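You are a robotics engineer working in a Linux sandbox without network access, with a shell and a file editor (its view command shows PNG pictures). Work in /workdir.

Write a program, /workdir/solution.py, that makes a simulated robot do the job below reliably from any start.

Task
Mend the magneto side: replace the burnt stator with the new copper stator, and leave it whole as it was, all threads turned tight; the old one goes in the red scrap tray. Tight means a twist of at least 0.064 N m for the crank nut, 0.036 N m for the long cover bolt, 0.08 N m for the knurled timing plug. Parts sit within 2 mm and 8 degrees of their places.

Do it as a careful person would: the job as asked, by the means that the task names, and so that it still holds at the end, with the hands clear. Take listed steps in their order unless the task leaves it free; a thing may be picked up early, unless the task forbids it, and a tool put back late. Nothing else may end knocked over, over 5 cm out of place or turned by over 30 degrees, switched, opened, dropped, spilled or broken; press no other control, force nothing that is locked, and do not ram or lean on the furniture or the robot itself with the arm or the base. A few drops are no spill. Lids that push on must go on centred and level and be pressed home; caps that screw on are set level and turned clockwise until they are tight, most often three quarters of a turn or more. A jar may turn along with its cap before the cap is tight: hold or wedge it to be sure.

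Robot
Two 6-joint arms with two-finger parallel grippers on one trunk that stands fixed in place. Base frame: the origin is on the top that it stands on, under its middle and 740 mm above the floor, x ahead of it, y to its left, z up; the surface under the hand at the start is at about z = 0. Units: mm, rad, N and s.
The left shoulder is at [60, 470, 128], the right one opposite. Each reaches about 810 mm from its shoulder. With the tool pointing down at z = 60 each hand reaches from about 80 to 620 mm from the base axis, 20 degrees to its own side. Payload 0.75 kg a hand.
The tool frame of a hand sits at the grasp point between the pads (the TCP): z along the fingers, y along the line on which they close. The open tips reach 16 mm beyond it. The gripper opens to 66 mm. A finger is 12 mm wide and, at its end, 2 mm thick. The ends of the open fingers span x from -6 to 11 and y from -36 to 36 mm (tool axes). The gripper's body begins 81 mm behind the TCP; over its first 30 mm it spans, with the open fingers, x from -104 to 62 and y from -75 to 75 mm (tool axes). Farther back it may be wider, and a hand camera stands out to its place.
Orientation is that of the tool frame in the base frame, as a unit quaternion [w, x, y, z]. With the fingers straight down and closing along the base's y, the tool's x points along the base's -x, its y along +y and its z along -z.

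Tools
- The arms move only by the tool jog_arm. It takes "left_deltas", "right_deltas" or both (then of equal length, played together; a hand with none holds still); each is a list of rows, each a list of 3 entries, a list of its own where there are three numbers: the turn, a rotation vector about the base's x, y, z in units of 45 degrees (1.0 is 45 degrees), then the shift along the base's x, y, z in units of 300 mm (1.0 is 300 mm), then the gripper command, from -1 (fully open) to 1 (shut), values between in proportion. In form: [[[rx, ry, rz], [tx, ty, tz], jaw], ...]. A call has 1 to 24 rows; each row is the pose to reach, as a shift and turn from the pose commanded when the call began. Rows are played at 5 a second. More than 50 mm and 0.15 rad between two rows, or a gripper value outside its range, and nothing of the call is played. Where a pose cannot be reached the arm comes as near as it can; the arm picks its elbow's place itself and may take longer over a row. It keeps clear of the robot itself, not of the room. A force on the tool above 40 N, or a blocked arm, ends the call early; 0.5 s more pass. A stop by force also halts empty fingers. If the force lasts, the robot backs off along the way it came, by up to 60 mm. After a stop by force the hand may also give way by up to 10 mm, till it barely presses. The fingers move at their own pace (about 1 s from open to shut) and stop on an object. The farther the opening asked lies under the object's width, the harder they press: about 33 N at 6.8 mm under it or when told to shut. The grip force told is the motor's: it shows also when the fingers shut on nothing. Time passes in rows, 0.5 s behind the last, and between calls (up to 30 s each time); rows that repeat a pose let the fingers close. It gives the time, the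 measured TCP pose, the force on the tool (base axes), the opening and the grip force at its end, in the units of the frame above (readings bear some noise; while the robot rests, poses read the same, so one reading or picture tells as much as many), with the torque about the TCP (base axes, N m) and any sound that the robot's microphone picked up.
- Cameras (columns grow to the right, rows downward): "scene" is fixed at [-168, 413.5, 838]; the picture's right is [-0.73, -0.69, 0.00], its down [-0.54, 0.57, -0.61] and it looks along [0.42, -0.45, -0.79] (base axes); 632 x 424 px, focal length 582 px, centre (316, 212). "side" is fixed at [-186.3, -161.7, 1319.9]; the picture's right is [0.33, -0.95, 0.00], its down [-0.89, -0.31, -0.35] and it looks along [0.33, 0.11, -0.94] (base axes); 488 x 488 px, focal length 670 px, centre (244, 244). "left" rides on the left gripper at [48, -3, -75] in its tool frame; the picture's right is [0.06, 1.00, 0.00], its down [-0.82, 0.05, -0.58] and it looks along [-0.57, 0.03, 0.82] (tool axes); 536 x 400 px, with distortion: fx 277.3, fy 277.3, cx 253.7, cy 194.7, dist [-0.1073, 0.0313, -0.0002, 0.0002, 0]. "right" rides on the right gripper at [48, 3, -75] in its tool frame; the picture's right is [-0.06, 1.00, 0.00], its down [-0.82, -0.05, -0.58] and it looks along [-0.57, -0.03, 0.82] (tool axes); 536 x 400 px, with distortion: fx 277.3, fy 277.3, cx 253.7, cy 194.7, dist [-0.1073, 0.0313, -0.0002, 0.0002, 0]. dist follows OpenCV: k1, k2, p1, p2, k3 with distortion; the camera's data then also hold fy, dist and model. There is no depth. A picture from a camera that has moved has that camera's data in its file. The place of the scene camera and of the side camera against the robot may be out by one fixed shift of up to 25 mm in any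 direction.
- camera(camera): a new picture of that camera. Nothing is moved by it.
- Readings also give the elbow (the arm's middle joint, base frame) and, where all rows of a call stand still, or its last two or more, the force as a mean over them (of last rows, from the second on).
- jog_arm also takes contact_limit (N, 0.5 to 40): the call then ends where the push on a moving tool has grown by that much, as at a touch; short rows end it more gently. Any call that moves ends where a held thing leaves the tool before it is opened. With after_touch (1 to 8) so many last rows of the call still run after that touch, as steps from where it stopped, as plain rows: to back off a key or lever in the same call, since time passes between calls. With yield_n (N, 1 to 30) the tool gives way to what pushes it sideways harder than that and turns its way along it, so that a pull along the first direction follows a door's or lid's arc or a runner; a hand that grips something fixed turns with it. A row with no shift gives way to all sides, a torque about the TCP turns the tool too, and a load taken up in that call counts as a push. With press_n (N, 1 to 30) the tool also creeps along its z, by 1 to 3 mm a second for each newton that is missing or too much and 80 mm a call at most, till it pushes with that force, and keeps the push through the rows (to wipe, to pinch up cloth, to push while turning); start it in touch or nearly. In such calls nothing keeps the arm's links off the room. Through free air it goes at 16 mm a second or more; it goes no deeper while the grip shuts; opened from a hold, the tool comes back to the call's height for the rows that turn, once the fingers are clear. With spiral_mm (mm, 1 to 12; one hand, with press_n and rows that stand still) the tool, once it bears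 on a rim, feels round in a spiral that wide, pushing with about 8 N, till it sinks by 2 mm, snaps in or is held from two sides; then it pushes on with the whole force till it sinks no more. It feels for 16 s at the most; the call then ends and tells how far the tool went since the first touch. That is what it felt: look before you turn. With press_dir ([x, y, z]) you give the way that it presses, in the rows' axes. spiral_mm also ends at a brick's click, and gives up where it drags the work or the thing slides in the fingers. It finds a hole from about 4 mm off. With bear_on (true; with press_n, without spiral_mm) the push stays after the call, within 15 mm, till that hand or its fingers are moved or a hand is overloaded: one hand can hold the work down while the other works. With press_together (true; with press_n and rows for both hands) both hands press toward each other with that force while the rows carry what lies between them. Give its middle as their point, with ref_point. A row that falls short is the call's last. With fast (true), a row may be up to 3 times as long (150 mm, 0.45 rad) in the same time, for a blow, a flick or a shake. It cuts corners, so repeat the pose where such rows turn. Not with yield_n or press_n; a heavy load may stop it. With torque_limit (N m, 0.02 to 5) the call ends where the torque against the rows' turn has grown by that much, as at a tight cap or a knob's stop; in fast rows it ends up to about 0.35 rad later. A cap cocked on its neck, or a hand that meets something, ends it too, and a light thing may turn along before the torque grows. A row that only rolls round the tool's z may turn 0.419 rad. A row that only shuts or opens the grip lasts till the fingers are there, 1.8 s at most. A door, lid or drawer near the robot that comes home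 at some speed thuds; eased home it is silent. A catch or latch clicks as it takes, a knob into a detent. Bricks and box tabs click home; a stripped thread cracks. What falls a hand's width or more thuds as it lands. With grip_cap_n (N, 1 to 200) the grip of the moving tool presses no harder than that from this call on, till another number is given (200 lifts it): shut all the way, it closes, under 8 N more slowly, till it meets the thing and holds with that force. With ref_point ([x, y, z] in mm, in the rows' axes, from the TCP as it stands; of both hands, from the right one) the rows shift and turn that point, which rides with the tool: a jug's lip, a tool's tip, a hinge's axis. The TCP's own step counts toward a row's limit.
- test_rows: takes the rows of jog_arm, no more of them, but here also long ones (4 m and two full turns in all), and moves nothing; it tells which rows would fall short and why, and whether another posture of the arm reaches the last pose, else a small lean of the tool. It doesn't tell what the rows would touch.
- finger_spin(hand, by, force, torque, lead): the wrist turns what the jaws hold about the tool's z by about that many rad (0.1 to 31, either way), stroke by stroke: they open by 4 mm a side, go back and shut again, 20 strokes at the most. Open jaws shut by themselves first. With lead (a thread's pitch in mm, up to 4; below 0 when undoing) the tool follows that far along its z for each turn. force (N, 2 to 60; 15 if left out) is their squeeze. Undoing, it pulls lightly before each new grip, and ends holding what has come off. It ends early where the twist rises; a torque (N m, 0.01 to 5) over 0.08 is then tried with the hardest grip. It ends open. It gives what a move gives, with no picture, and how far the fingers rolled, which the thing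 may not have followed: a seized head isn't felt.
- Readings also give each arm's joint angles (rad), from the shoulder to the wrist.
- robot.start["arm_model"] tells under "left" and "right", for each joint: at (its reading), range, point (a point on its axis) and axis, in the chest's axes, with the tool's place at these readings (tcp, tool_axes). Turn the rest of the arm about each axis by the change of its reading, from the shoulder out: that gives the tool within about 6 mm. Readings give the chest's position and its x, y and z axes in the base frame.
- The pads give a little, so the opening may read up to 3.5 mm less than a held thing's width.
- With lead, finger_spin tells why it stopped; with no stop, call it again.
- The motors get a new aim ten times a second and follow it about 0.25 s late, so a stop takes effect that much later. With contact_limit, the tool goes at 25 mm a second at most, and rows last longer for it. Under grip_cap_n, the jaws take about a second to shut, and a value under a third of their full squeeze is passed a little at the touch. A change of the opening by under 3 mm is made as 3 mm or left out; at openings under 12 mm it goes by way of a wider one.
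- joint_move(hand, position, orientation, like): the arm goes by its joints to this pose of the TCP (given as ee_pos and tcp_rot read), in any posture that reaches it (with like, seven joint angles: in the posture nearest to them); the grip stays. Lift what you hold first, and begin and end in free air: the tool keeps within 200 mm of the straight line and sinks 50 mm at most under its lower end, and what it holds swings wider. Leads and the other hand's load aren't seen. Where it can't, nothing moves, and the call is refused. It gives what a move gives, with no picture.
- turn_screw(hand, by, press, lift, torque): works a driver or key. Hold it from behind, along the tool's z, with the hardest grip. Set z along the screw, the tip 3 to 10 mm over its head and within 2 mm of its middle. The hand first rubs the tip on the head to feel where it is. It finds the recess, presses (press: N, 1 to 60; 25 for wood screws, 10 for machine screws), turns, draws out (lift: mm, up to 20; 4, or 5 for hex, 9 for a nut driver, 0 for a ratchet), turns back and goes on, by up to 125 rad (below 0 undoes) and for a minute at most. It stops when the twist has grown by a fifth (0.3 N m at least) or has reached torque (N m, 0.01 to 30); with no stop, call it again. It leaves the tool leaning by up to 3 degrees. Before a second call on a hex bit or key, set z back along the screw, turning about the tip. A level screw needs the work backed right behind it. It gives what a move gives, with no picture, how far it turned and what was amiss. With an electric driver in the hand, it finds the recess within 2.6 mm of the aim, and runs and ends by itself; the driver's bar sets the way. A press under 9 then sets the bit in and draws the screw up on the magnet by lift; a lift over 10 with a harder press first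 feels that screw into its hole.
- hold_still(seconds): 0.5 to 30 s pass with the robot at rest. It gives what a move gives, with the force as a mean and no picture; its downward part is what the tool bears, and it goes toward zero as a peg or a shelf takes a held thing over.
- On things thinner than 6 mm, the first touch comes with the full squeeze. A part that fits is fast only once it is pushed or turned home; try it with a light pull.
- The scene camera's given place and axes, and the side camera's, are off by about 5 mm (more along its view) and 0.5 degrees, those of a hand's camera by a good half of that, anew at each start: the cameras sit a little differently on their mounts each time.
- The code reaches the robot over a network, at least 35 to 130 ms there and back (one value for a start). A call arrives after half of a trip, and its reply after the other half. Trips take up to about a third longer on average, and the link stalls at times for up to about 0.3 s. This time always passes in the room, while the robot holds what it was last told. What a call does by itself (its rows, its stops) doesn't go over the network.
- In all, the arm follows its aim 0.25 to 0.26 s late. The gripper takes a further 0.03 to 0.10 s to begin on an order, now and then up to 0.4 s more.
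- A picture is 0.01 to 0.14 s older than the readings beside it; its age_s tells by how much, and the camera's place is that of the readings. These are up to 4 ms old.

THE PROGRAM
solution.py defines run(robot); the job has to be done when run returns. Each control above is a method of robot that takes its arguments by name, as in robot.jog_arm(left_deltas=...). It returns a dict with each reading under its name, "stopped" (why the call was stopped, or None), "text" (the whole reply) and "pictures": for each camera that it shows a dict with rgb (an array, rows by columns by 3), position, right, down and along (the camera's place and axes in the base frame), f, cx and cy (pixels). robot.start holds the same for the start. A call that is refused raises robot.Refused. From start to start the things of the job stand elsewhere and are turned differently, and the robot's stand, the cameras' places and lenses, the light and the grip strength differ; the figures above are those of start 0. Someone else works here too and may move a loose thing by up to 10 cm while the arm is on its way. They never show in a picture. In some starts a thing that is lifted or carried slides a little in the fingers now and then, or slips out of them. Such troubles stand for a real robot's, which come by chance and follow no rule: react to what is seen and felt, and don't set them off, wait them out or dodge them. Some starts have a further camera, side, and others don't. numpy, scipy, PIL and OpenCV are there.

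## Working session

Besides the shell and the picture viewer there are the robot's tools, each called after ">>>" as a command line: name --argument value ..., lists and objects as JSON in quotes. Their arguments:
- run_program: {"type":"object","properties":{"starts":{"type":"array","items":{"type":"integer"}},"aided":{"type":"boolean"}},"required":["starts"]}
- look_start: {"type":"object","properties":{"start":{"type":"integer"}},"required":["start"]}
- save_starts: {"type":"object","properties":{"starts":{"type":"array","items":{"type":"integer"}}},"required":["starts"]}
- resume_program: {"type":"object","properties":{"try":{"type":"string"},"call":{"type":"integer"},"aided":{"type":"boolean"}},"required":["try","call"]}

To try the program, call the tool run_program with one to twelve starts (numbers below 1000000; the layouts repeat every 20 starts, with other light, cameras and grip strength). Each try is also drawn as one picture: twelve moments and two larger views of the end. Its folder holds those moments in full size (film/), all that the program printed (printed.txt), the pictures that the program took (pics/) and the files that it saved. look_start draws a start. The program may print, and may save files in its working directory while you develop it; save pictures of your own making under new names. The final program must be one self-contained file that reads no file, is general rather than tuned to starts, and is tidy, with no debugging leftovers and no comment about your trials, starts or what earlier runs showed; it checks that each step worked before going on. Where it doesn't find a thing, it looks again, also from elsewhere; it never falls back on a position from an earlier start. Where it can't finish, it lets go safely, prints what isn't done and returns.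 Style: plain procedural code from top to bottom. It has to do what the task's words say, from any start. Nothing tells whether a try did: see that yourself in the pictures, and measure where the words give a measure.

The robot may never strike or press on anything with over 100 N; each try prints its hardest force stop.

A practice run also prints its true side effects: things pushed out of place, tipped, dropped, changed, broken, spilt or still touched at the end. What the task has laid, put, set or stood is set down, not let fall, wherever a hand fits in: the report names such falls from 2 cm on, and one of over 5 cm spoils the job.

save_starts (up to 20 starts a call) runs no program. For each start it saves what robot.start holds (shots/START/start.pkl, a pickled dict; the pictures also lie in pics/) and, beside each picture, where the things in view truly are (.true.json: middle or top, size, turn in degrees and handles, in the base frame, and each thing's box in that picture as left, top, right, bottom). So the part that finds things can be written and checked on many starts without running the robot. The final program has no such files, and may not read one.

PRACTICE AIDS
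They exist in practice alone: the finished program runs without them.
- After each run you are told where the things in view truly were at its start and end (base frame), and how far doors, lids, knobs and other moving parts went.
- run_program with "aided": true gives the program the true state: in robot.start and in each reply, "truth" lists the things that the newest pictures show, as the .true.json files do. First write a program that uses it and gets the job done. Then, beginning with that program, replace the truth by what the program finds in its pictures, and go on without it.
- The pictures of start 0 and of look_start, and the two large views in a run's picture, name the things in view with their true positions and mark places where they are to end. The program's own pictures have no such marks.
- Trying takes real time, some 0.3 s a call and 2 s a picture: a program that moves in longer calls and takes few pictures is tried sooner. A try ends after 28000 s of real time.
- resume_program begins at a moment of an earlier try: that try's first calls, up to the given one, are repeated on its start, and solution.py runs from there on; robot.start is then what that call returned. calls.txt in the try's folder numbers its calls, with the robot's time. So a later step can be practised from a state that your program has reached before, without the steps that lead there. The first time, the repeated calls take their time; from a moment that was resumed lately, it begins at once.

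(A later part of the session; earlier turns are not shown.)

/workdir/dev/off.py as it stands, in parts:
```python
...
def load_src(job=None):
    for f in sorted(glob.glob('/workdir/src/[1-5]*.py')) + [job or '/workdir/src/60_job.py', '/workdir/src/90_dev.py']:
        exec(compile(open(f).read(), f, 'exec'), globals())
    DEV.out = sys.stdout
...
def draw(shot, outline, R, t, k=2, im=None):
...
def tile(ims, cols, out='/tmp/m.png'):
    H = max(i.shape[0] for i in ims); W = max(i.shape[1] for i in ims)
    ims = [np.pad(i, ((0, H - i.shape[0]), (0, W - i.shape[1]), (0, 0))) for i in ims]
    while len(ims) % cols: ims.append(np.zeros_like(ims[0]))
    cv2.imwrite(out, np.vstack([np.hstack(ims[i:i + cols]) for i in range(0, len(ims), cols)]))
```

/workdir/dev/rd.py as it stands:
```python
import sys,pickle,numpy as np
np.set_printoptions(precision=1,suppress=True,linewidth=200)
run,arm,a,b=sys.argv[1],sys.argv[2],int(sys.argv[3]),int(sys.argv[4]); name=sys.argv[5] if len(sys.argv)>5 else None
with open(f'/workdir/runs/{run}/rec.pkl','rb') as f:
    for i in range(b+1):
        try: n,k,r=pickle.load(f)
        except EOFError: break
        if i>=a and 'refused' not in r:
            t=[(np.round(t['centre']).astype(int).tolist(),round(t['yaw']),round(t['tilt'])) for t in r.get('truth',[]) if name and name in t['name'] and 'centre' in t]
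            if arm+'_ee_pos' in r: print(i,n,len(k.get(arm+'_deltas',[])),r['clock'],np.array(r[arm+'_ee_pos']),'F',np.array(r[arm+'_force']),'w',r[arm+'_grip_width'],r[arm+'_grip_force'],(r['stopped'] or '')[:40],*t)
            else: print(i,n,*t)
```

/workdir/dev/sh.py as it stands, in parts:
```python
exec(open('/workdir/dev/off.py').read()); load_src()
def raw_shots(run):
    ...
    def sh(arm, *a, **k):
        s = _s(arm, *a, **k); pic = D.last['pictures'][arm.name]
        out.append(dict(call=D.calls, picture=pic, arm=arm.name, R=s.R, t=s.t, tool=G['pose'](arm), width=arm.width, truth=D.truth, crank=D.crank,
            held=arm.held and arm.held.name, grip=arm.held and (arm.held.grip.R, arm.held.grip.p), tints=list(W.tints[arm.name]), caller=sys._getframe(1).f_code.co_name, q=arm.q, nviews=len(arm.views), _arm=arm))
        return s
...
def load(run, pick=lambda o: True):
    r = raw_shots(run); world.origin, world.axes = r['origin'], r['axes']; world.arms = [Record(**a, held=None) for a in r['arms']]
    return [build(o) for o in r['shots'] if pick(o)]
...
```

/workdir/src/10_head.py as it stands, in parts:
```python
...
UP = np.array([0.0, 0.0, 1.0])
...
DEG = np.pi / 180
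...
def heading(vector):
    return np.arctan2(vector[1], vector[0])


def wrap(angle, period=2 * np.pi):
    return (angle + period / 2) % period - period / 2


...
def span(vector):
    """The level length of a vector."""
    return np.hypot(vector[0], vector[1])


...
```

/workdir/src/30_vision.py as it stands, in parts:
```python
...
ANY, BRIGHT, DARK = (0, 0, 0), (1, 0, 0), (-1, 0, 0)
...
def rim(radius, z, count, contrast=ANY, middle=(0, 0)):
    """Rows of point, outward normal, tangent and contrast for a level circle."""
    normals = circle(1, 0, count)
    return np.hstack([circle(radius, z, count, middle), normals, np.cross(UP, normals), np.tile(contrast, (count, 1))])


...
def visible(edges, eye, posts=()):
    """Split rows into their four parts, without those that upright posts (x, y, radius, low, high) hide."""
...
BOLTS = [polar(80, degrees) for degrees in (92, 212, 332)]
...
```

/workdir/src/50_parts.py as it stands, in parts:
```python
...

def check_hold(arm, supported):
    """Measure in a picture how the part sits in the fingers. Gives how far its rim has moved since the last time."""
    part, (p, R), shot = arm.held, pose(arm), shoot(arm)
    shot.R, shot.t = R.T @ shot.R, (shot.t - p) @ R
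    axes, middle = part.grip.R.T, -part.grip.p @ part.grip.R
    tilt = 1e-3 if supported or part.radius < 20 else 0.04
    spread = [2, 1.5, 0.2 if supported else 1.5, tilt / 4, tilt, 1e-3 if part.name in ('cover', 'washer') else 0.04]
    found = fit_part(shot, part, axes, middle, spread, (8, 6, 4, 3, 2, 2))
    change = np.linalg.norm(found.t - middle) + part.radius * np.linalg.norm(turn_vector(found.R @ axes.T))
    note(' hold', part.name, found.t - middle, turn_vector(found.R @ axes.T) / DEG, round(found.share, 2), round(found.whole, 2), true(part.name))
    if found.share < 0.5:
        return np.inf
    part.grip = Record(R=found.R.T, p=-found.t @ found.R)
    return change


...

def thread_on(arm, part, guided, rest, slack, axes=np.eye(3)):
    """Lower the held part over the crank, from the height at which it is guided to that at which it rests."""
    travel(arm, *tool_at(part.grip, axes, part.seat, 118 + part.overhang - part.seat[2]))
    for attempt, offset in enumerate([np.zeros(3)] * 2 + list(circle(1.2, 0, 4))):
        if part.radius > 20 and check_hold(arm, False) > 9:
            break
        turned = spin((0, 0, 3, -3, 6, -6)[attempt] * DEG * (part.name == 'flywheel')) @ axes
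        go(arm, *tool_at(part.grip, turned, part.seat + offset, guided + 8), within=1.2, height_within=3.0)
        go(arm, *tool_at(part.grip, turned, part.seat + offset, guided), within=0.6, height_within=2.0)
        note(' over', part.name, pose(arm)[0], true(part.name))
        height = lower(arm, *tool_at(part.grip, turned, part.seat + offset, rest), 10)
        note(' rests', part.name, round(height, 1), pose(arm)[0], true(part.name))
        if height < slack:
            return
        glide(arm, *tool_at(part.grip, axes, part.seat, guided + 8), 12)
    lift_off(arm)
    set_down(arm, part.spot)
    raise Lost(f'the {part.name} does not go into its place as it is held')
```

View /tmp/m.png

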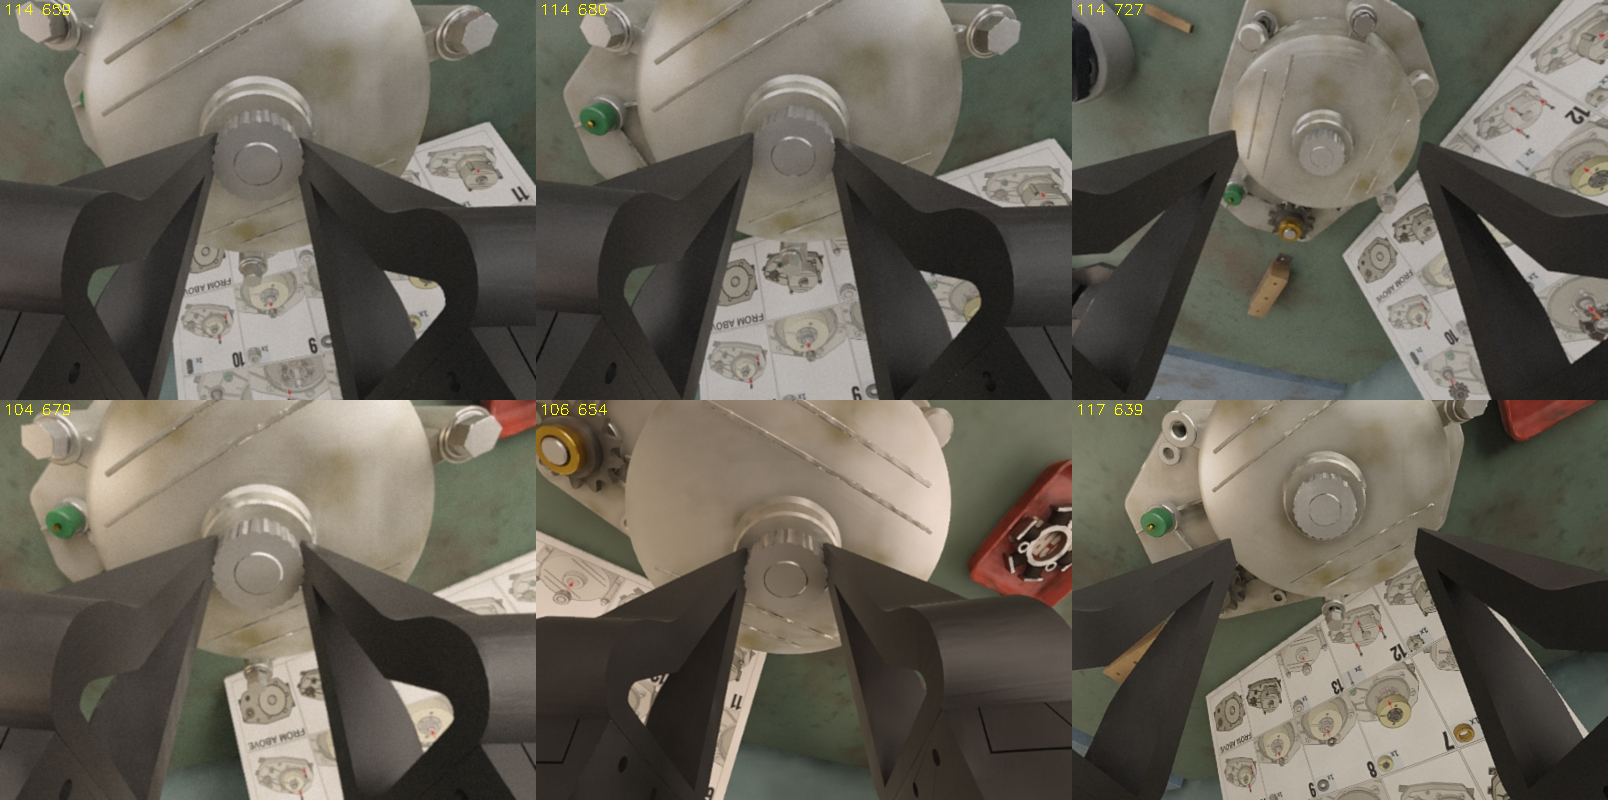

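```bash
cd /workdir; cat > /tmp/w/v3.py <<'E'
exec(open('/workdir/dev/off.py').read()); load_src()
np.set_printoptions(precision=2)
for r in sorted(glob.glob('/tmp/trace/*.pkl')):
    run=os.path.basename(r)[:-4]; rows=pickle.load(open(r,'rb')); E=[];P=[];B=[];Y=[]
    for x in rows:
        if 'thread_on' not in x['stack']: continue
        for n in ('left','right'):
            a=x[n]
            if a['held']=='cover':
                R=a['R']@a['grip'][0].T; t=a['p']-R@a['grip'][1]
                if t[2]<70.5: break
                if t[2]>140 and 'check_hold' not in x['stack']: continue
                if span(t)>10: continue
                name=n
                for o in x['truth']:
                    if 'domed' in o['name']: E.append(np.array(o['centre'])-x['crank']-(t+R@[-1,9,34])); Y.append(o['yaw']+90-heading(R[:,0])/DEG)
                    if 'plug' in o['name']: P.append(np.array(o['centre'])-x['crank']-(t+R@[0,0,70]))
                    if 'bolt' in o['name']:
                        c=np.array(o['centre'])-x['crank']; b=min(BOLTS,key=lambda b:span(b-c)); d=c-(t+R@(b+28*UP)); B.append((d@np.cross(UP,b)/80/80/DEG,d[0],d[1]))
        else: continue
        break
    print(run[-3:],name,len(E),'cover',np.mean(E,0),'plug',np.mean(P,0),'yaw',np.round(np.mean(Y),2),'bolts yaw,x,y',np.mean(B,0))
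E
python /tmp/w/v3.py
```

```text
100 left 6 cover [-0.35 -0.49  0.02] plug [-0.35  0.07 -0.34] yaw 0.8 bolts yaw,x,y [ 0.44 -0.91  0.31]
101 left 7 cover [-0.01 -0.76 -0.19] plug [-0.49  0.16 -0.21] yaw 0.65 bolts yaw,x,y [ 0.4  -0.25 -0.41]
104 left 10 cover [ 0.33 -0.31 -0.16] plug [-0.29  0.43 -0.3 ] yaw 0.01 bolts yaw,x,y [-0.23 -1.02 -0.32]
106 right 5 cover [ 0.26 -0.44 -0.5 ] plug [ 0.05 -0.45 -0.5 ] yaw -0.14 bolts yaw,x,y [-0.39 -0.49 -0.18]
107 right 5 cover [-0.24 -0.39 -0.41] plug [-0.24 -0.12 -0.39] yaw -0.12 bolts yaw,x,y [-0.23 -0.86  0.39]
108 left 10 cover [-0.28 -0.35 -0.05] plug [-0.29 -0.   -0.27] yaw -0.12 bolts yaw,x,y [ 0.23 -0.8   0.12]
109 left 6 cover [ 0.1  -0.25 -0.32] plug [-0.01  0.01 -0.5 ] yaw 0.82 bolts yaw,x,y [ 0.55 -0.75  0.42]
110 right 12 cover [ 0.22 -0.2  -0.37] plug nan yaw 0.01 bolts yaw,x,y [-0.39 -0.84  0.49]
113 left 7 cover [ 0.15 -0.25 -0.52] plug [-0.42 -0.25 -0.56] yaw 0.67 bolts yaw,x,y [ 0.5  -1.    0.49]
114 left 17 cover [ 0.03 -0.23 -0.21] plug [-0.28  0.07 -0.31] yaw -0.0 bolts yaw,x,y [ 0.22 -0.91  0.07]
115 left 10 cover [-0.09 -0.4  -0.02] plug [-0.21  0.03 -0.24] yaw 0.05 bolts yaw,x,y [ 0.32 -0.89 -0.25]
117 right 5 cover [ 0.1  -0.3  -0.28] plug [-0.07  0.23 -0.25] yaw -0.01 bolts yaw,x,y [ 0.22 -0.57  0.35]
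118 right 5 cover [ 0.09 -0.33 -0.28] plug [-0.16  0.17 -0.5 ] yaw -0.09 bolts yaw,x,y [-0.24 -0.59 -0.11]
119 left 5 cover [ 0.2  -0.23 -0.3 ] plug [ 0.14  0.33 -0.3 ] yaw 0.06 bolts yaw,x,y [ 0.38 -1.15  0.31]
120 left 11 cover [-0.21 -0.17 -0.27] plug [-0.27  0.27 -0.39] yaw 0.93 bolts yaw,x,y [ 0.85 -0.49  0.34]
127 right 7 cover [ 0.12 -0.41 -0.3 ] plug [ 0.13  0.57 -0.55] yaw 0.13 bolts yaw,x,y [-0.09 -0.43  0.29]
131 right 9 cover [ 0.18 -0.49 -0.29] plug [-0.03  0.24 -0.41] yaw -0.18 bolts yaw,x,y [-0.09 -0.35 -0.37]
numpy/_core/fromnumeric.py:3860: RuntimeWarning: Mean of empty slice.
  return _methods._mean(a, axis=axis, dtype=dtype,
numpy/_core/_methods.py:144: RuntimeWarning: invalid value encountered in scalar divide
  ret = ret.dtype.type(ret / rcount)
```

```bash
cd /workdir; cat > /tmp/w/v4.py <<'E'
exec(open('/workdir/dev/off.py').read()); load_src()
for run,a,b in (('035_start104',674,679),('035_start106',649,654),('036_start114',675,680),('036_start117',630,634),('036_start120',741,746),('036_start113',718,724),('036_start131',682,688)):
    print(run)
    for x in pickle.load(open(f'/tmp/trace/{run}.pkl','rb')):
        if a<=x['call']<=b:
            T=[o for o in x['truth'] if 'domed' in o['name'] or 'plug' in o['name']]+sorted([o for o in x['truth'] if 'bolt' in o['name']],key=lambda o:o['centre'][0])
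            print(' ',x['call'],*['%s %s y%d t%d |'%(o['name'][-5:],np.round(np.array(o['centre'])-x['crank']).astype(int).tolist(),wrap(o['yaw']+90,360),o['tilt']) for o in T])
E
python /tmp/w/v4.py
```

```text
035_start104
  674 cover [0, 10, 110] y0 t0 |  plug [0, 1, 145] y0 t0 |  bolt [-68, -41, 103] y17 t0 |  bolt [-3, 80, 103] y173 t0 |  bolt [70, -37, 103] y135 t0 |
  675 cover [-1, 9, 104] y0 t0 |  plug [0, 1, 140] y0 t0 |  bolt [-69, -42, 99] y17 t0 |  bolt [-4, 80, 98] y173 t0 |  bolt [70, -37, 98] y135 t0 |
  676 cover [-1, 9, 102] y0 t0 |  plug [0, 1, 138] y0 t0 |  bolt [-69, -42, 96] y17 t0 |  bolt [-3, 80, 95] y173 t0 |  bolt [70, -38, 96] y135 t0 |
  677 cover [0, 9, 102] y2 t1 |  plug [1, 0, 138] y2 t0 |  bolt [-66, -44, 97] y-20 t1 |  bolt [-5, 80, 96] y-178 t1 |  bolt [73, -35, 97] y-4 t2 |
  678 cover [-1, 10, 120] y2 t1 |  plug [0, 1, 156] y2 t1 |  bolt [-67, -43, 113] y-20 t1 |  bolt [-6, 80, 114] y-178 t1 |  bolt [72, -35, 113] y-4 t1 |
035_start106
  649 cover [0, 9, 108] y0 t0 |  plug [1, 0, 144] y0 t0 |  bolt [-68, -41, 102] y-70 t0 |  bolt [-2, 81, 102] y178 t0 |  bolt [71, -37, 102] y178 t0 |
  650 cover [-1, 8, 104] y0 t0 |  plug [0, -1, 140] y0 t0 |  bolt [-69, -42, 98] y-70 t0 |  bolt [-3, 79, 98] y178 t0 |  bolt [70, -39, 98] y178 t0 |
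  651 cover [-2, 9, 102] y-1 t2 |  plug [0, 0, 138] y-1 t2 |  bolt [-70, -41, 98] y33 t2 |  bolt [-3, 80, 95] y178 t1 |  bolt [69, -38, 96] y-85 t3 |
  652 cover [-2, 9, 101] y-1 t2 |  plug [1, 1, 137] y-1 t2 |  bolt [-70, -41, 97] y33 t2 |  bolt [-2, 81, 95] y178 t1 |  bolt [69, -38, 96] y-85 t4 |
  653 cover [-2, 8, 119] y-1 t2 |  plug [0, 0, 155] y-1 t2 |  bolt [-70, -42, 116] y33 t2 |  bolt [-3, 79, 112] y179 t2 |  bolt [69, -39, 110] y-85 t2 |
036_start114
  675 cover [-1, 8, 106] y0 t0 |  plug [0, 0, 142] y0 t0 |  bolt [-68, -43, 99] y172 t0 |  bolt [-4, 79, 99] y-177 t0 |  bolt [70, -38, 100] y-180 t0 |
  676 cover [-1, 10, 101] y0 t2 |  plug [0, 0, 137] y0 t2 |  bolt [-69, -41, 96] y156 t0 |  bolt [-4, 80, 97] y18 t2 |  bolt [70, -37, 96] y156 t4 |
  677 cover [0, 9, 99] y-1 t3 |  plug [2, -1, 135] y-1 t3 |  bolt [-68, -41, 96] y156 t1 |  bolt [-2, 80, 96] y18 t3 |  bolt [71, -38, 96] y156 t6 |
  678 cover [0, 9, 99] y0 t3 |  plug [2, -1, 135] y0 t3 |  bolt [-68, -41, 95] y143 t2 |  bolt [-2, 79, 95] y17 t3 |  bolt [71, -38, 96] y156 t6 |
  679 cover [0, 10, 111] y1 t3 |  plug [1, 0, 146] y1 t3 |  bolt [-66, -41, 102] y138 t3 |  bolt [-3, 80, 108] y21 t3 |  bolt [72, -36, 103] y134 t3 |
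036_start117
  630 cover [-1, 9, 107] y0 t0 |  plug [-1, 1, 143] y0 t0 |  bolt [-69, -41, 101] y-151 t0 |  bolt [-4, 81, 101] y177 t0 |  bolt [70, -36, 101] y-172 t0 |
  631 cover [-1, 9, 104] y0 t0 |  plug [0, 1, 140] y0 t0 |  bolt [-68, -42, 98] y-151 t0 |  bolt [-4, 81, 98] y177 t0 |  bolt [71, -36, 98] y-172 t0 |
  632 cover [0, 9, 101] y0 t2 |  plug [2, 1, 136] y1 t2 |  bolt [-68, -41, 96] y-94 t1 |  bolt [-1, 81, 95] y171 t2 |  bolt [71, -37, 94] y-165 t0 |
  633 cover [-1, 9, 94] y-1 t1 |  plug [-1, 1, 130] y20 t1 |  bolt [-252, -182, 31] y-173 t51 |  bolt [-3, 80, 94] y166 t0 |  bolt [71, -37, 94] y-164 t0 |
  634 cover [-1, 9, 94] y0 t0 |  plug [0, 1, 130] y20 t0 |  bolt [-260, -195, 5] y-126 t86 |  bolt [-3, 80, 94] y166 t0 |  bolt [71, -37, 94] y-164 t0 |
036_start120
  741 cover [-2, 9, 108] y1 t0 |  plug [-1, 1, 144] y1 t0 |  bolt [-68, -42, 102] y169 t0 |  bolt [-5, 81, 101] y-176 t0 |  bolt [71, -36, 102] y-33 t0 |
  742 cover [-2, 10, 104] y1 t0 |  plug [-1, 1, 140] y1 t0 |  bolt [-68, -42, 98] y169 t0 |  bolt [-5, 81, 97] y-176 t0 |  bolt [70, -36, 98] y-33 t0 |
  743 cover [-1, 9, 101] y0 t0 |  plug [0, 1, 137] y1 t0 |  bolt [-68, -42, 95] y169 t0 |  bolt [-3, 80, 95] y176 t0 |  bolt [71, -37, 96] y-34 t0 |
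  744 cover [-1, 9, 97] y0 t0 |  plug [0, 0, 133] y1 t0 |  bolt [-68, -42, 94] y169 t0 |  bolt [-3, 80, 94] y176 t0 |  bolt [71, -37, 94] y15 t0 |
  745 cover [-1, 10, 94] y0 t0 |  plug [0, 1, 130] y1 t0 |  bolt [-68, -42, 94] y169 t0 |  bolt [-3, 80, 94] y176 t0 |  bolt [71, -37, 94] y15 t0 |
  746 cover [-1, 8, 94] y0 t0 |  plug [0, 0, 130] y1 t0 |  bolt [-68, -42, 94] y169 t0 |  bolt [-3, 80, 94] y176 t0 |  bolt [71, -37, 94] y15 t0 |
036_start113
  718 cover [-1, 10, 109] y1 t0 |  plug [-1, 1, 145] y1 t0 |  bolt [-69, -41, 102] y18 t0 |  bolt [-5, 82, 103] y179 t0 |  bolt [70, -35, 103] y-170 t0 |
  719 cover [-1, 9, 106] y1 t0 |  plug [0, 0, 142] y1 t0 |  bolt [-69, -42, 100] y18 t0 |  bolt [-5, 81, 100] y179 t0 |  bolt [70, -36, 100] y-170 t0 |
  720 cover [-1, 10, 102] y0 t0 |  plug [-1, 1, 138] y1 t0 |  bolt [-69, -41, 96] y18 t0 |  bolt [-5, 81, 96] y179 t1 |  bolt [70, -35, 96] y-170 t1 |
  721 cover [-2, 9, 101] y-1 t0 |  plug [-2, 0, 137] y0 t0 |  bolt [-70, -41, 97] y-81 t1 |  bolt [-3, 80, 95] y-75 t0 |  bolt [69, -39, 97] y168 t2 |
  722 cover [-2, 9, 97] y-1 t0 |  plug [-1, 1, 133] y0 t0 |  bolt [-70, -41, 97] y-81 t1 |  bolt [-3, 80, 94] y-75 t0 |  bolt [69, -38, 97] y168 t2 |
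  723 cover [-2, 9, 95] y-1 t0 |  plug [-1, 1, 131] y0 t0 |  bolt [-69, -41, 97] y-81 t2 |  bolt [-3, 80, 94] y-75 t0 |  bolt [69, -38, 96] y168 t2 |
  724 cover [-2, 9, 94] y-1 t0 |  plug [-1, 0, 130] y0 t0 |  bolt [-69, -42, 96] y-81 t2 |  bolt [-3, 80, 94] y-75 t0 |  bolt [70, -38, 96] y168 t2 |
036_start131
  682 cover [-1, 10, 106] y0 t0 |  plug [-1, 1, 142] y0 t0 |  bolt [-69, -42, 100] y-1 t0 |  bolt [-4, 80, 100] y169 t0 |  bolt [70, -36, 100] y-163 t0 |
  683 cover [-1, 10, 104] y0 t0 |  plug [-1, 1, 140] y0 t0 |  bolt [-69, -42, 98] y-1 t0 |  bolt [-4, 80, 98] y169 t0 |  bolt [70, -36, 98] y-163 t0 |
  684 cover [-1, 9, 100] y0 t1 |  plug [0, 0, 136] y0 t1 |  bolt [-68, -42, 94] y-4 t0 |  bolt [-3, 80, 94] y162 t0 |  bolt [71, -38, 95] y-166 t1 |
  685 cover [-1, 9, 96] y0 t0 |  plug [0, 0, 132] y0 t0 |  bolt [-68, -42, 94] y-4 t0 |  bolt [-3, 80, 94] y162 t0 |  bolt [71, -38, 94] y-166 t0 |
  686 cover [-1, 9, 94] y0 t0 |  plug [0, 0, 130] y0 t0 |  bolt [-68, -42, 94] y-4 t0 |  bolt [-3, 80, 94] y162 t0 |  bolt [71, -38, 94] y-166 t0 |
  687 cover [-1, 9, 94] y0 t0 |  plug [0, 0, 130] y0 t0 |  bolt [-68, -42, 94] y-4 t0 |  bolt [-3, 80, 94] y162 t0 |  bolt [71, -38, 94] y-166 t0 |
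  688 cover [-1, 9, 94] y0 t0 |  plug [0, 1, 130] y0 t0 |  bolt [-68, -42, 94] y-4 t0 |  bolt [-3, 80, 94] y162 t0 |  bolt [71, -38, 94] y-166 t0 |
```

```bash
cd /workdir; cat > /tmp/w/v5.py <<'E'
exec(open('/workdir/dev/off.py').read()); load_src()
np.set_printoptions(precision=1)
for r in sorted(glob.glob('/tmp/trace/*.pkl')):
    run=os.path.basename(r)[:-4]; rows=pickle.load(open(r,'rb')); S={}
    done=False
    for x in rows:
        for n in ('left','right'):
            a=x[n]
            if a['held']=='cover':
                R=a['R']@a['grip'][0].T; t=a['p']-R@a['grip'][1]; name=n
                ph='off' if 'refit' not in x['stack'] else 'on'
                if ph=='on' and 'thread_on' in x['stack'] and t[2]<70.5: done=True
                if done or t[2]<12 or (span(t)<10 and t[2]<70): continue
                pl=[np.array(o['centre'])-x['crank']-(t+R@[-1,8.65,34]) for o in x['truth'] if 'domed' in o['name']]
                if not pl: continue
                for o in x['truth']:
                    if 'bolt' in o['name']:
                        c=(np.array(o['centre'])-x['crank']-t-pl[0])@R; k=np.argmin([span(b-c) for b in BOLTS]); S.setdefault((ph,k),[]).append((c-BOLTS[k])[:2])
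    print(run[-3:],name[0],*[str(np.mean(S[p,k],0)) if (p,k) in S else '-' for p in ('off','on') for k in range(3)],len(S.get(('off',0),[])),len(S.get(('on',0),[])))
E
python /tmp/w/v5.py
```

```text
100 l [-0.2  0.1] [-0.2  0.2] [-0.8  0.1] [-1.3  0.3] [-0.1 -0.2] [-0.4  1. ] 6 8
101 l [ 0.3 -0.3] [-0.2 -0.2] [-0.1 -1. ] [-0.8 -0.2] [ 0.2 -0.3] [-0.3  0.4] 6 9
104 l [-0.   0.7] [-0.5  1. ] [-0.6  0.5] [-1.1 -0.5] [-1.4  0. ] [-1.2 -0.7] 7 12
106 r [ 0.1 -0.3] [-0.3 -0.7] [0.1 0.1] [-0.3 -0.2] [-1.4  0.4] [-0.8 -0.5] 6 7
107 r [-0.5  0.2] [-0.2 -0.9] [0.5 0.4] [-0.1  0.2] [-1.   0.5] [-0.8  0.4] 6 6
108 l [ 0.7 -0.1] [-1.5  1. ] [-2.  -1.2] [-1.1 -0.4] [-0.7  0.3] [0.  0.5] 7 12
109 l [-0.3  0.4] [-0.2  0.4] [-0.3  0.3] [-1.4  0.3] [-0.5 -0.3] [-0.6  0.8] 6 8
110 r [0.4 0.5] [-0.2 -0.1] [-0.3 -0. ] [-0.7  0.5] [-1.2  1. ] [-1.1 -0.3] 6 14
113 l [-0.4  0.3] [ 0.  -0.2] [-0.2  0.4] [-1.8  0.3] [-1.  -0.2] [-0.5  1.1] 6 9
114 l [1.4 0.3] [-1.8  2. ] [-2.  -1.7] [-1.3 -0.1] [-1.  -0.3] [-0.6  0.2] 7 19
115 l [-0.5  0.6] [-0.8  0.4] [-0.6  0.3] [-1.6 -0.4] [-0.6 -0.3] [-0.5  0.1] 6 12
117 r [-0.6 -0. ] [-0.1  0.1] [-0.1  0.4] [-1.2  0.1] [-0.6  0.2] [-0.2  0.3] 6 7
118 r [-1.6  1.6] [ 1.1 -0.4] [0.8 2.7] [-0.5 -0.4] [-1.3  0. ] [-0.7 -0.3] 7 7
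119 l [-0.7  0. ] [-0.3 -0.3] [-0.4 -0.1] [-1.6 -0.1] [-1.  -0.4] [-0.8  0.9] 7 7
120 l [-0.1  1. ] [-0.2  1.1] [-0.   1.1] [-1.6  0.4] [ 0.2 -0.6] [0.4 0.8] 7 13
127 r [0.5 0.5] [-0.3  0.8] [-0.   0.6] [-0.3  0.5] [-0.7  0.3] [-0.7  0.2] 5 9
131 r [ 0.1 -0.1] [-0.2 -0.3] [-0.1 -0.2] [-0.2 -0.5] [-1.2 -0.2] [-0.1 -0. ] 7 11
```

```bash
cd /workdir; cat > /tmp/w/v6.py <<'E'
exec(open('/workdir/dev/off.py').read()); load_src()
seen={}
for r in sorted(glob.glob('/tmp/trace/*.pkl')):
    run=os.path.basename(r)[:-4]; rows=pickle.load(open(r,'rb')); last=None; out=[]
    for x in rows:
        for o in x['truth']: seen.setdefault(o['name'],o)
        if 'thread_on' in x['stack'] and 'cover' in (x['left']['held'],x['right']['held']):
            c=[o for o in x['truth'] if 'domed' in o['name']]; B=sorted([o for o in x['truth'] if 'bolt' in o['name']],key=lambda o:o['centre'][0])
            if not c or len(B)<3: continue
            y=np.array([o['yaw'] for o in B]); h=c[0]['centre'][2]-94
            if last is not None and h<12 and 'lower' in x['stack']: out.append('%d%s:%s%s'%(h,'t%d'%c[0]['tilt'] if c[0]['tilt'] else '',','.join('%d'%v for v in wrap(y-last,360)),'^'*sum(o['centre'][2]>95 and h<7 for o in B)))
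            last=y
    print(run[-3:],' | '.join(out[:9]))
for n,o in seen.items(): print(o)
E
python /tmp/w/v6.py
```

```text
100 7:-2,-2,-1 | 5:0,0,0 | 0:0,0,0 | 0:0,0,0
101 8t1:0,-7,-1 | 3t1:-26,0,-4 | 0:0,0,0 | 0:0,0,0
104 10:0,0,0 | 8:0,0,0 | 8t1:-37,9,-139 | 10:0,0,0 | 7t1:-2,-11,0 | 4t1:0,0,-1 | 1t1:0,0,0 | 0:0,0,0
106 10:0,0,0 | 8t2:103,0,97 | 7t2:0,0,0 | 9:0,0,0 | 8:-14,-1,-1 | 4:0,1,-3 | 1:0,0,0 | 0:0,0,0
107 8t1:10,1,1 | 3t1:-2,-13,-1 | 0:0,0,0 | 0:0,0,0
108 9:0,0,0 | 6t2:30,-2,142^ | 3t2:0,0,0 | 1t1:0,0,0 | 0:0,0,0
109 8:0,0,0 | 5:68,-11,-8 | 1:0,0,0 | 0:0,0,0
110 8:0,0,0 | 7:-49,-8,48 | 4:0,-1,2 | 1:0,0,0 | 0:0,0,0
113 8:0,0,0 | 7:-99,106,-22 | 3:0,0,0^^ | 1:0,0,0^^ | 0:0,0,0^^
114 7t2:-16,-165,-24 | 5t3:0,0,0^^^ | 5t3:-13,-1,0^ | 10t3:0,0,0 | 7t4:1,0,0 | 7t5:0,1,0 | 7t6:0,0,0 | 6t6:0,0,0^^^ | 7t5:-1,0,0
115 9:0,0,0 | 5:41,-1,-8 | 1t1:0,0,0 | 0:0,0,0
117 10:0,0,0 | 7t2:57,-6,7 | 0t1:-79,-5,1 | 0:47,0,0
118 8t1:8,5,1 | 8t1:0,0,0 | 3t1:-4,3,0 | 1t1:0,0,0 | 0:0,0,0 | 0:0,0,0
119 9t1:31,42,1 | 7t1:-54,1,-11 | 3t1:0,0,0 | 0:0,0,0 | 0:0,0,0
120 10:0,0,0 | 7:0,-8,-1 | 3:0,0,49 | 0:0,0,0 | 0:0,0,0
127 10:0,0,0 | 6:-13,-13,-5 | 4:0,0,0 | 0:0,0,0 | 0:0,0,0
131 10:0,0,0 | 6t1:-3,-7,-3 | 2:0,0,0 | 0:0,0,0 | 0:0,0,0 | 0:0,0,0
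{'name': 'small sprocket', 'centre': [270.0, -72.0, 69.0], 'size': [54.0, 54.0, 14.0], 'yaw': -90.0, 'tilt': 0, 'foot_top_z': [62.0, 77.0]}
{'name': 'domed magneto cover', 'centre': [244.0, 69.0, 94.0], 'size': [160.0, 158.0, 68.0], 'yaw': -90.0, 'tilt': 0, 'foot_top_z': [60.0, 128.0]}
{'name': 'neutral switch', 'centre': [200.0, -65.0, 64.0], 'size': [20.0, 20.0, 28.0], 'yaw': -90.0, 'tilt': 0, 'foot_top_z': [50.0, 78.0]}
{'name': 'copper stator', 'centre': [178.0, -263.0, 8.0], 'size': [79.0, 79.0, 15.0], 'yaw': -18.0, 'tilt': 0, 'foot_top_z': [0.0, 15.0]}
{'name': 'sprocket collar', 'centre': [270.0, -72.0, 81.0], 'size': [25.0, 25.0, 9.0], 'yaw': -90.0, 'tilt': 0, 'foot_top_z': [77.0, 86.0]}
{'name': 'long cover bolt', 'centre': [316.0, 23.0, 88.0], 'size': [14.0, 14.0, 73.0], 'yaw': -90.0, 'tilt': 0, 'foot_top_z': [51.0, 124.0]}
{'name': 'knurled timing plug', 'centre': [245.0, 60.0, 130.0], 'size': [30.0, 30.0, 18.0], 'yaw': -90.0, 'tilt': 0, 'foot_top_z': [121.0, 139.0]}
{'name': 'mag scrap', 'top': [314.0, 249.0, 4.0], 'size': [111.0, 111.0], 'yaw': -108.0}
{'name': 'red scrap tray', 'centre': [314.0, 249.0, 11.0], 'size': [125.0, 125.0, 22.0], 'yaw': -108.0, 'tilt': 0, 'foot_top_z': [0.0, 22.0]}
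{'name': 'leaflet', 'centre': [530.0, -85.0, 133.0], 'size': [420.0, 193.0, 265.0], 'yaw': -80.0, 'tilt': 0, 'foot_top_z': [0.0, 265.0]}
{'name': 'small flywheel', 'centre': [245.0, 60.0, 75.0], 'size': [100.0, 99.0, 38.0], 'yaw': -90.0, 'tilt': 0, 'foot_top_z': [56.0, 94.0]}
{'name': 'thick washer', 'centre': [245.0, 60.0, 96.0], 'size': [25.0, 25.0, 3.0], 'yaw': -90.0, 'tilt': 0, 'foot_top_z': [94.0, 97.0]}
{'name': 'hollow dowel', 'centre': [309.0, 110.0, 60.0], 'size': [10.0, 10.0, 20.0], 'yaw': -90.0, 'tilt': 0, 'foot_top_z': [50.0, 70.0]}
{'name': 'pick-up coil', 'centre': [303.0, 60.0, 64.0], 'size': [20.0, 11.0, 28.0], 'yaw': -90.0, 'tilt': 0, 'foot_top_z': [50.0, 78.0]}
{'name': 'crank nut', 'centre': [245.0, 60.0, 103.0], 'size': [21.0, 20.0, 11.0], 'yaw': -90.0, 'tilt': 0, 'foot_top_z': [97.0, 108.0]}
{'name': 'oil seal', 'centre': [270.0, -72.0, 55.0], 'size': [32.0, 32.0, 9.0], 'yaw': -90.0, 'tilt': 0, 'foot_top_z': [50.0, 59.0]}
{'name': 'burnt stator', 'centre': [245.0, 60.0, 66.0], 'size': [79.0, 79.0, 15.0], 'yaw': -90.0, 'tilt': 0, 'foot_top_z': [59.0, 74.0]}
```

```bash
cd /workdir; grep -H "shut cover\|lifted cover" runs/036_start1{08,14,18}/log.txt | cut -c1-140; cat > /tmp/w/v7.py <<'E'
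exec(open('/workdir/dev/sh.py').read())
ims=[]
for run,calls in (('036_start114',(655,659)),('036_start120',(731,)),('036_start109',(672,))):
    for s in load(run,lambda o:o['call'] in calls):
        p,R=s.tool; A=R@s.grip[0].T; t=p-A@s.grip[1]
        ol=lambda eye: visible([rim(5.19,64,24,ANY,b) for b in BOLTS]+[rim(7,58,24,ANY,b) for b in BOLTS],eye)
        im=cv2.resize(s.rgb[:,:,::-1],None,fx=4,fy=4,interpolation=cv2.INTER_CUBIC); im2=draw(s,ol,A,t,4,im.copy())
        ims+= [im2[:400,:500],im2[:400,-600:-100]]
tile(ims,4)
E
python /tmp/w/v7.py
```

```text
runs/036_start108/log.txt:[250 448] shut cover 27.9 [  1.33  -1.44 145.  ] T[-1, 9, 94] y0 t0
runs/036_start108/log.txt:[253 453] lifted cover [  1.97  -1.27 213.37] T[-1, 8, 155] y-1 t2
runs/036_start108/log.txt:[702 1154] shut cover 27.9 [257.58 275.51  84.61] T[255, 287, 34] y-1 t0
runs/036_start114/log.txt:[245 418] shut cover 28.5 [  1.66  -0.72 145.52] T[-1, 9, 94] y0 t0
runs/036_start114/log.txt:[248 423] lifted cover [  3.06  -0.79 212.93] T[0, 8, 156] y-2 t2
runs/036_start114/log.txt:[654 1031] shut cover 28.5 [125.61 306.86  84.51] T[124, 317, 34] y-2 t0
runs/036_start114/log.txt:[755 1172] shut cover 40.7 [  0.9   -1.04 145.57] T[1, 7, 101] y8 t5
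runs/036_start114/log.txt:[764 1183] shut cover 41.1 [  1.02  -1.35 145.6 ] T[1, 7, 101] y8 t5
runs/036_start114/log.txt:[775 1196] shut cover 41.1 [  1.16  -1.74 146.13] T[1, 7, 101] y7 t5
runs/036_start114/log.txt:[782 1205] shut cover 41.1 [  1.24  -2.4  148.57] T[1, 7, 101] y7 t5
runs/036_start114/log.txt:[791 1215] shut cover 40.7 [  0.74  -1.63 149.04] T[1, 6, 101] y7 t5
runs/036_start118/log.txt:[261 452] shut cover 27.8 [  1.68  -0.65 144.78] T[-1, 9, 94] y0 t0
runs/036_start118/log.txt:[264 457] lifted cover [  1.06  -0.92 215.41] T[0, 9, 164] y1 t2
runs/036_start118/log.txt:[683 1096] shut cover 27.8 [ 255.04 -269.16   85.64] T[250, -261, 34] y2 t0
The stator is replaced and the engine is whole again.
The stator is replaced and the engine is whole again.
```

View /tmp/m.png

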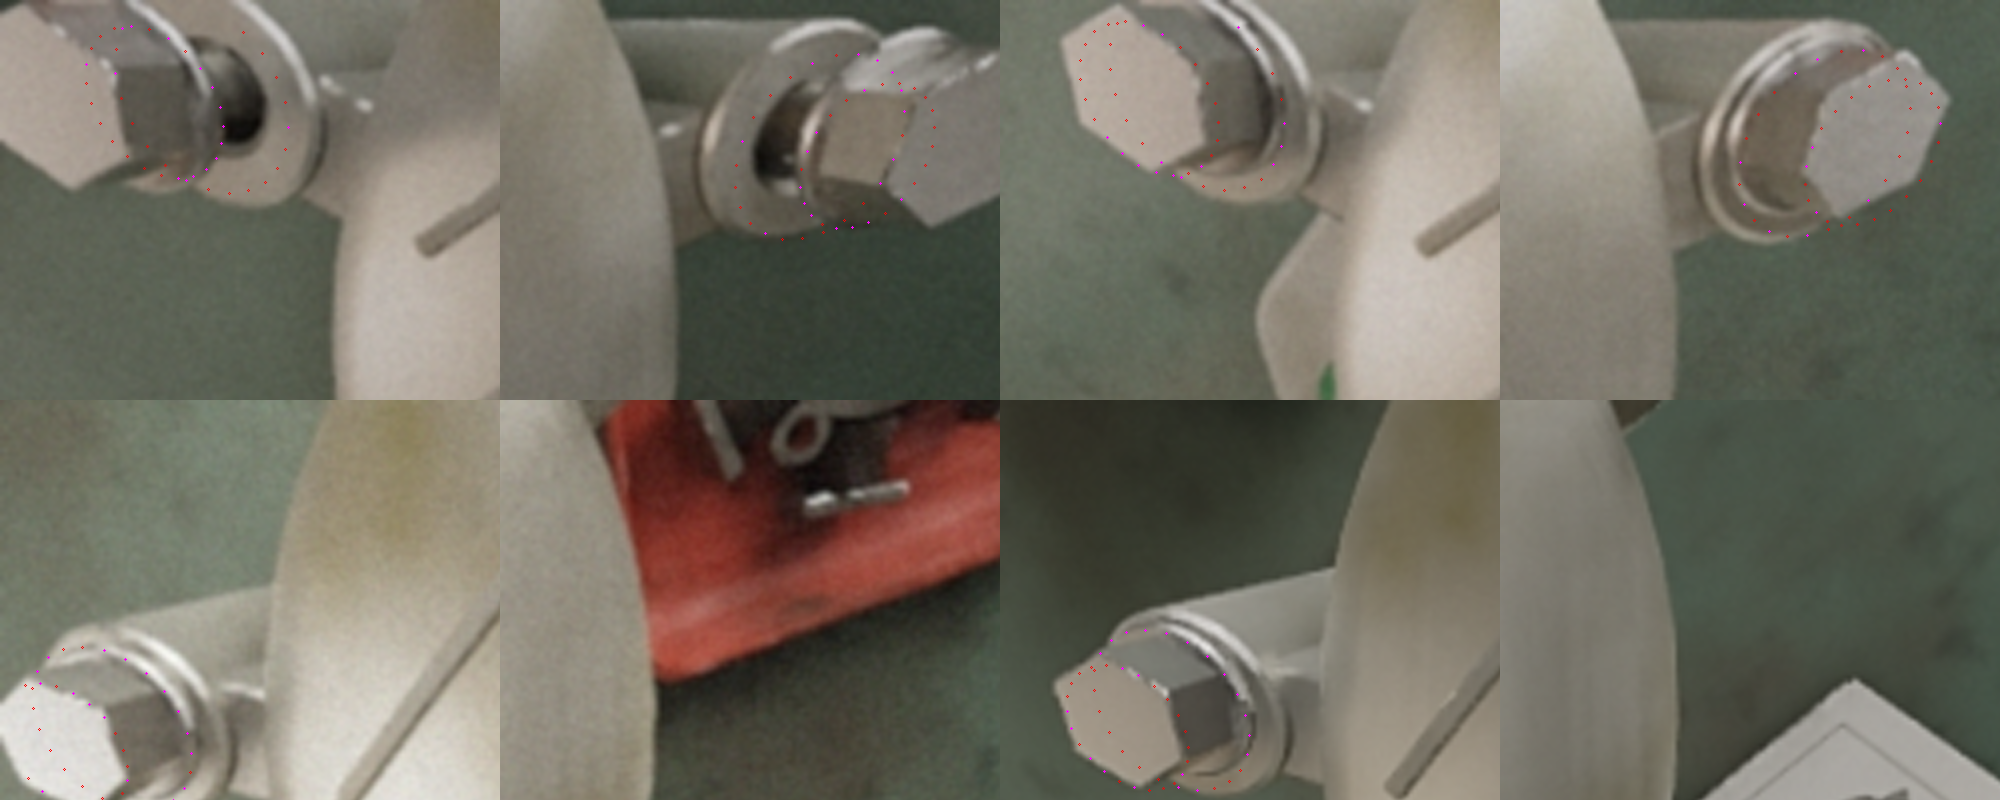

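```bash
cd /workdir; sed -i 's/for run,a,b in .*/for run,a,b in eval(sys.argv[1]):/' /tmp/w/v4.py; python /tmp/w/v4.py "[('036_start108',249,260),('036_start114',245,254),('036_start118',261,266)]"; python dev/rd.py 036_start108 left 250 254 | cut -c1-150;  grep -H "lifted cover" runs/03[3-6]*/log.txt | cut -c1-140
```

```text
036_start108
  249 cover [-1, 9, 94] y0 t0 |  plug [0, 0, 130] y0 t0 |  bolt [-68, -42, 94] y168 t0 |  bolt [-3, 80, 94] y-178 t0 |  bolt [71, -38, 94] y-175 t0 |
  250 cover [-1, 9, 94] y0 t0 |  plug [0, 0, 130] y0 t0 |  bolt [-68, -42, 94] y168 t0 |  bolt [-3, 80, 94] y-178 t0 |  bolt [71, -38, 94] y-175 t0 |
  251 cover [0, 8, 103] y0 t2 |  plug [2, -1, 138] y0 t2 |  bolt [-68, -43, 98] y168 t2 |  bolt [-3, 80, 97] y-178 t2 |  bolt [71, -38, 94] y-175 t0 |
  252 cover [0, 9, 117] y-1 t2 |  plug [2, 0, 153] y-1 t2 |  bolt [-69, -41, 113] y167 t2 |  bolt [-1, 80, 112] y-180 t2 |  bolt [69, -39, 108] y-177 t2 |
  253 cover [-1, 8, 155] y-1 t2 |  plug [1, -1, 191] y-1 t2 |  bolt [-69, -42, 151] y167 t2 |  bolt [-1, 79, 149] y-180 t2 |  bolt [69, -39, 146] y-177 t2 |
  254 cover [89, 308, 157] y-6 t2 |  plug [90, 299, 193] y-6 t2 |  bolt [17, 263, 153] y163 t2 |  bolt [94, 379, 151] y176 t2 |  bolt [154, 255, 149] y179 t2 |
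  255 cover [254, 288, 158] y-1 t2 |  plug [256, 280, 194] y-1 t2 |  bolt [186, 238, 154] y167 t2 |  bolt [253, 359, 152] y-179 t2 |  bolt [323, 241, 150] y-176 t2 |
  256 cover [254, 286, 43] y-1 t1 |  plug [255, 278, 79] y-1 t1 |  bolt [186, 236, 39] y167 t1 |  bolt [253, 357, 37] y-180 t1 |  bolt [324, 238, 37] y-176 t3 |
  257 cover [254, 286, 41] y-1 t1 |  plug [256, 278, 77] y-1 t1 |  bolt [185, 237, 37] y167 t1 |  bolt [253, 357, 37] y-180 t1 |  bolt [324, 238, 37] y-176 t4 |
  258 cover [254, 287, 38] y-1 t1 |  plug [255, 278, 74] y-1 t1 |  bolt [185, 237, 37] y167 t1 |  bolt [253, 357, 37] y-180 t1 |  bolt [323, 239, 37] y-177 t1 |
  259 cover [254, 287, 35] y-1 t1 |  plug [255, 278, 71] y-1 t1 |  bolt [185, 237, 37] y167 t1 |  bolt [253, 357, 37] y-180 t1 |  bolt [323, 239, 37] y-177 t1 |
  260 cover [255, 286, 34] y-1 t0 |  plug [256, 278, 70] y-1 t0 |  bolt [186, 236, 37] y167 t0 |  bolt [254, 357, 37] y-180 t0 |  bolt [325, 239, 37] y-178 t0 |
036_start114
  245 cover [-1, 9, 94] y0 t0 |  plug [0, 0, 130] y0 t0 |  bolt [-68, -42, 94] y171 t0 |  bolt [-3, 80, 94] y-176 t0 |  bolt [71, -37, 94] y-176 t0 |
  246 cover [-1, 8, 101] y0 t1 |  plug [0, 0, 137] y0 t1 |  bolt [-68, -43, 96] y171 t1 |  bolt [-4, 80, 96] y-176 t1 |  bolt [71, -37, 94] y-176 t0 |
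  247 cover [0, 8, 117] y-2 t2 |  plug [2, 0, 153] y-2 t2 |  bolt [-69, -40, 113] y169 t2 |  bolt [0, 80, 111] y-178 t2 |  bolt [69, -40, 109] y177 t2 |
  248 cover [0, 8, 156] y-2 t2 |  plug [2, 0, 192] y-2 t2 |  bolt [-69, -41, 152] y169 t2 |  bolt [0, 80, 149] y-178 t2 |  bolt [69, -40, 147] y176 t2 |
  249 cover [61, 283, 156] y-15 t2 |  plug [61, 274, 192] y-15 t2 |  bolt [-17, 252, 152] y156 t2 |  bolt [78, 353, 150] y169 t2 |  bolt [117, 220, 148] y163 t2 |
  250 cover [121, 318, 157] y-2 t1 |  plug [122, 309, 193] y-2 t1 |  bolt [52, 269, 152] y169 t1 |  bolt [121, 389, 150] y-178 t1 |  bolt [190, 269, 149] y176 t1 |
  251 cover [121, 318, 44] y-2 t1 |  plug [122, 310, 80] y-2 t1 |  bolt [52, 270, 40] y169 t1 |  bolt [122, 389, 37] y-178 t1 |  bolt [190, 269, 37] y176 t1 |
  252 cover [121, 318, 42] y-2 t1 |  plug [122, 309, 78] y-2 t1 |  bolt [52, 269, 37] y169 t1 |  bolt [121, 389, 37] y-178 t0 |  bolt [191, 269, 37] y176 t3 |
  253 cover [122, 317, 38] y-2 t1 |  plug [123, 309, 74] y-2 t1 |  bolt [52, 269, 37] y169 t1 |  bolt [122, 389, 37] y-178 t1 |  bolt [192, 268, 37] y177 t3 |
  254 cover [123, 317, 35] y-2 t1 |  plug [123, 308, 71] y-2 t1 |  bolt [53, 268, 37] y169 t1 |  bolt [122, 388, 37] y-178 t1 |  bolt [193, 268, 37] y178 t3 |
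036_start118
  261 cover [-1, 9, 94] y0 t0 |  plug [0, 0, 130] y0 t0 |  bolt [-68, -42, 94] y50 t0 |  bolt [-3, 80, 94] y170 t0 |  bolt [71, -37, 94] y-169 t0 |
  262 cover [-1, 9, 102] y0 t1 |  plug [0, -1, 138] y0 t1 |  bolt [-67, -41, 94] y50 t1 |  bolt [-3, 81, 98] y170 t1 |  bolt [71, -37, 96] y-169 t1 |
  263 cover [0, 9, 121] y0 t2 |  plug [0, 0, 157] y0 t2 |  bolt [-67, -41, 113] y52 t2 |  bolt [-3, 82, 116] y170 t2 |  bolt [71, -35, 114] y-168 t2 |
  264 cover [0, 9, 164] y1 t2 |  plug [0, 0, 200] y1 t2 |  bolt [-67, -41, 155] y52 t2 |  bolt [-3, 82, 160] y170 t2 |  bolt [72, -35, 158] y-168 t2 |
  265 cover [83, -247, 162] y16 t1 |  plug [86, -255, 198] y16 t1 |  bolt [32, -313, 154] y67 t1 |  bolt [62, -177, 157] y-174 t1 |  bolt [164, -271, 157] y-153 t1 |
  266 cover [251, -263, 162] y1 t2 |  plug [252, -272, 198] y1 t2 |  bolt [186, -315, 153] y53 t2 |  bolt [248, -191, 156] y171 t2 |  bolt [324, -307, 157] y-168 t2 |
250 jog_arm 1 447.9 [247.6  60.  145.7] F [-0.1  0.6  3.1] w 27.9 32.7 
251 jog_arm 4 449.4 [249.1  59.4 156.9] F [  5.9 -14.   -5.3] w 27.9 32.8 
252 jog_arm 4 450.8 [248.7  60.6 175.8] F [ -0.4  -0.2 -11.1] w 27.9 32.9 
253 jog_arm 6 452.6 [248.3  60.1 214. ] F [ -4.6  12.9 -13. ] w 27.9 32.8 
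254 jog_arm 11 455.5 [335.4 358.5 214.9] F [ 9.2 -3.7 -0.8] w 27.9 32.8 
runs/034_start16/log.txt:[253 460] lifted cover [  1.41  -2.29 209.24] T[0, 7, 157] y0 t0
runs/034_start2/log.txt:[249 433] lifted cover [  0.14  -0.04 212.25] T[0, 8, 160] y0 t1
runs/034_start3/log.txt:[231 414] lifted cover [ -0.04   0.44 210.11] T[-1, 10, 158] y0 t1
runs/035_start100/log.txt:[238 435] lifted cover [  0.36  -0.49 213.73] T[-1, 8, 162] y0 t1
runs/035_start101/log.txt:[211 363] lifted cover [  0.91  -0.81 211.08] T[0, 8, 159] y0 t2
runs/035_start104/log.txt:[270 447] lifted cover [ -0.57   0.18 212.67] T[-1, 8, 160] y0 t0
runs/035_start106/log.txt:[246 422] lifted cover [  0.76   0.67 214.47] T[2, 10, 162] y0 t2
runs/035_start107/log.txt:[230 409] lifted cover [  0.23   0.73 210.19] T[-1, 10, 158] y0 t1
runs/036_start108/log.txt:[253 453] lifted cover [  1.97  -1.27 213.37] T[-1, 8, 155] y-1 t2
runs/036_start109/log.txt:[275 475] lifted cover [  1.48  -2.63 212.24] T[0, 6, 161] y0 t1
runs/036_start110/log.txt:[237 429] lifted cover [  2.79   0.49 212.62] T[1, 9, 161] y0 t1
runs/036_start113/log.txt:[250 426] lifted cover [  1.82  -1.06 214.77] T[-1, 9, 163] y0 t1
runs/036_start114/log.txt:[248 423] lifted cover [  3.06  -0.79 212.93] T[0, 8, 156] y-2 t2
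runs/036_start115/log.txt:[252 411] lifted cover [  2.29  -1.07 214.65] T[0, 9, 163] y0 t1
runs/036_start117/log.txt:[239 420] lifted cover [  1.98  -0.09 212.82] T[0, 10, 161] y0 t0
runs/036_start118/log.txt:[264 457] lifted cover [  1.06  -0.92 215.41] T[0, 9, 164] y1 t2
runs/036_start119/log.txt:[265 451] lifted cover [  1.65  -2.15 214.2 ] T[0, 7, 162] y0 t2
runs/036_start120/log.txt:[299 506] lifted cover [  1.45  -3.21 214.92] T[-1, 7, 164] y0 t0
runs/036_start127/log.txt:[242 411] lifted cover [  2.3    2.15 213.99] T[0, 10, 163] y0 t1
runs/036_start131/log.txt:[250 434] lifted cover [  1.91  -1.38 215.85] T[0, 8, 165] y0 t1
```

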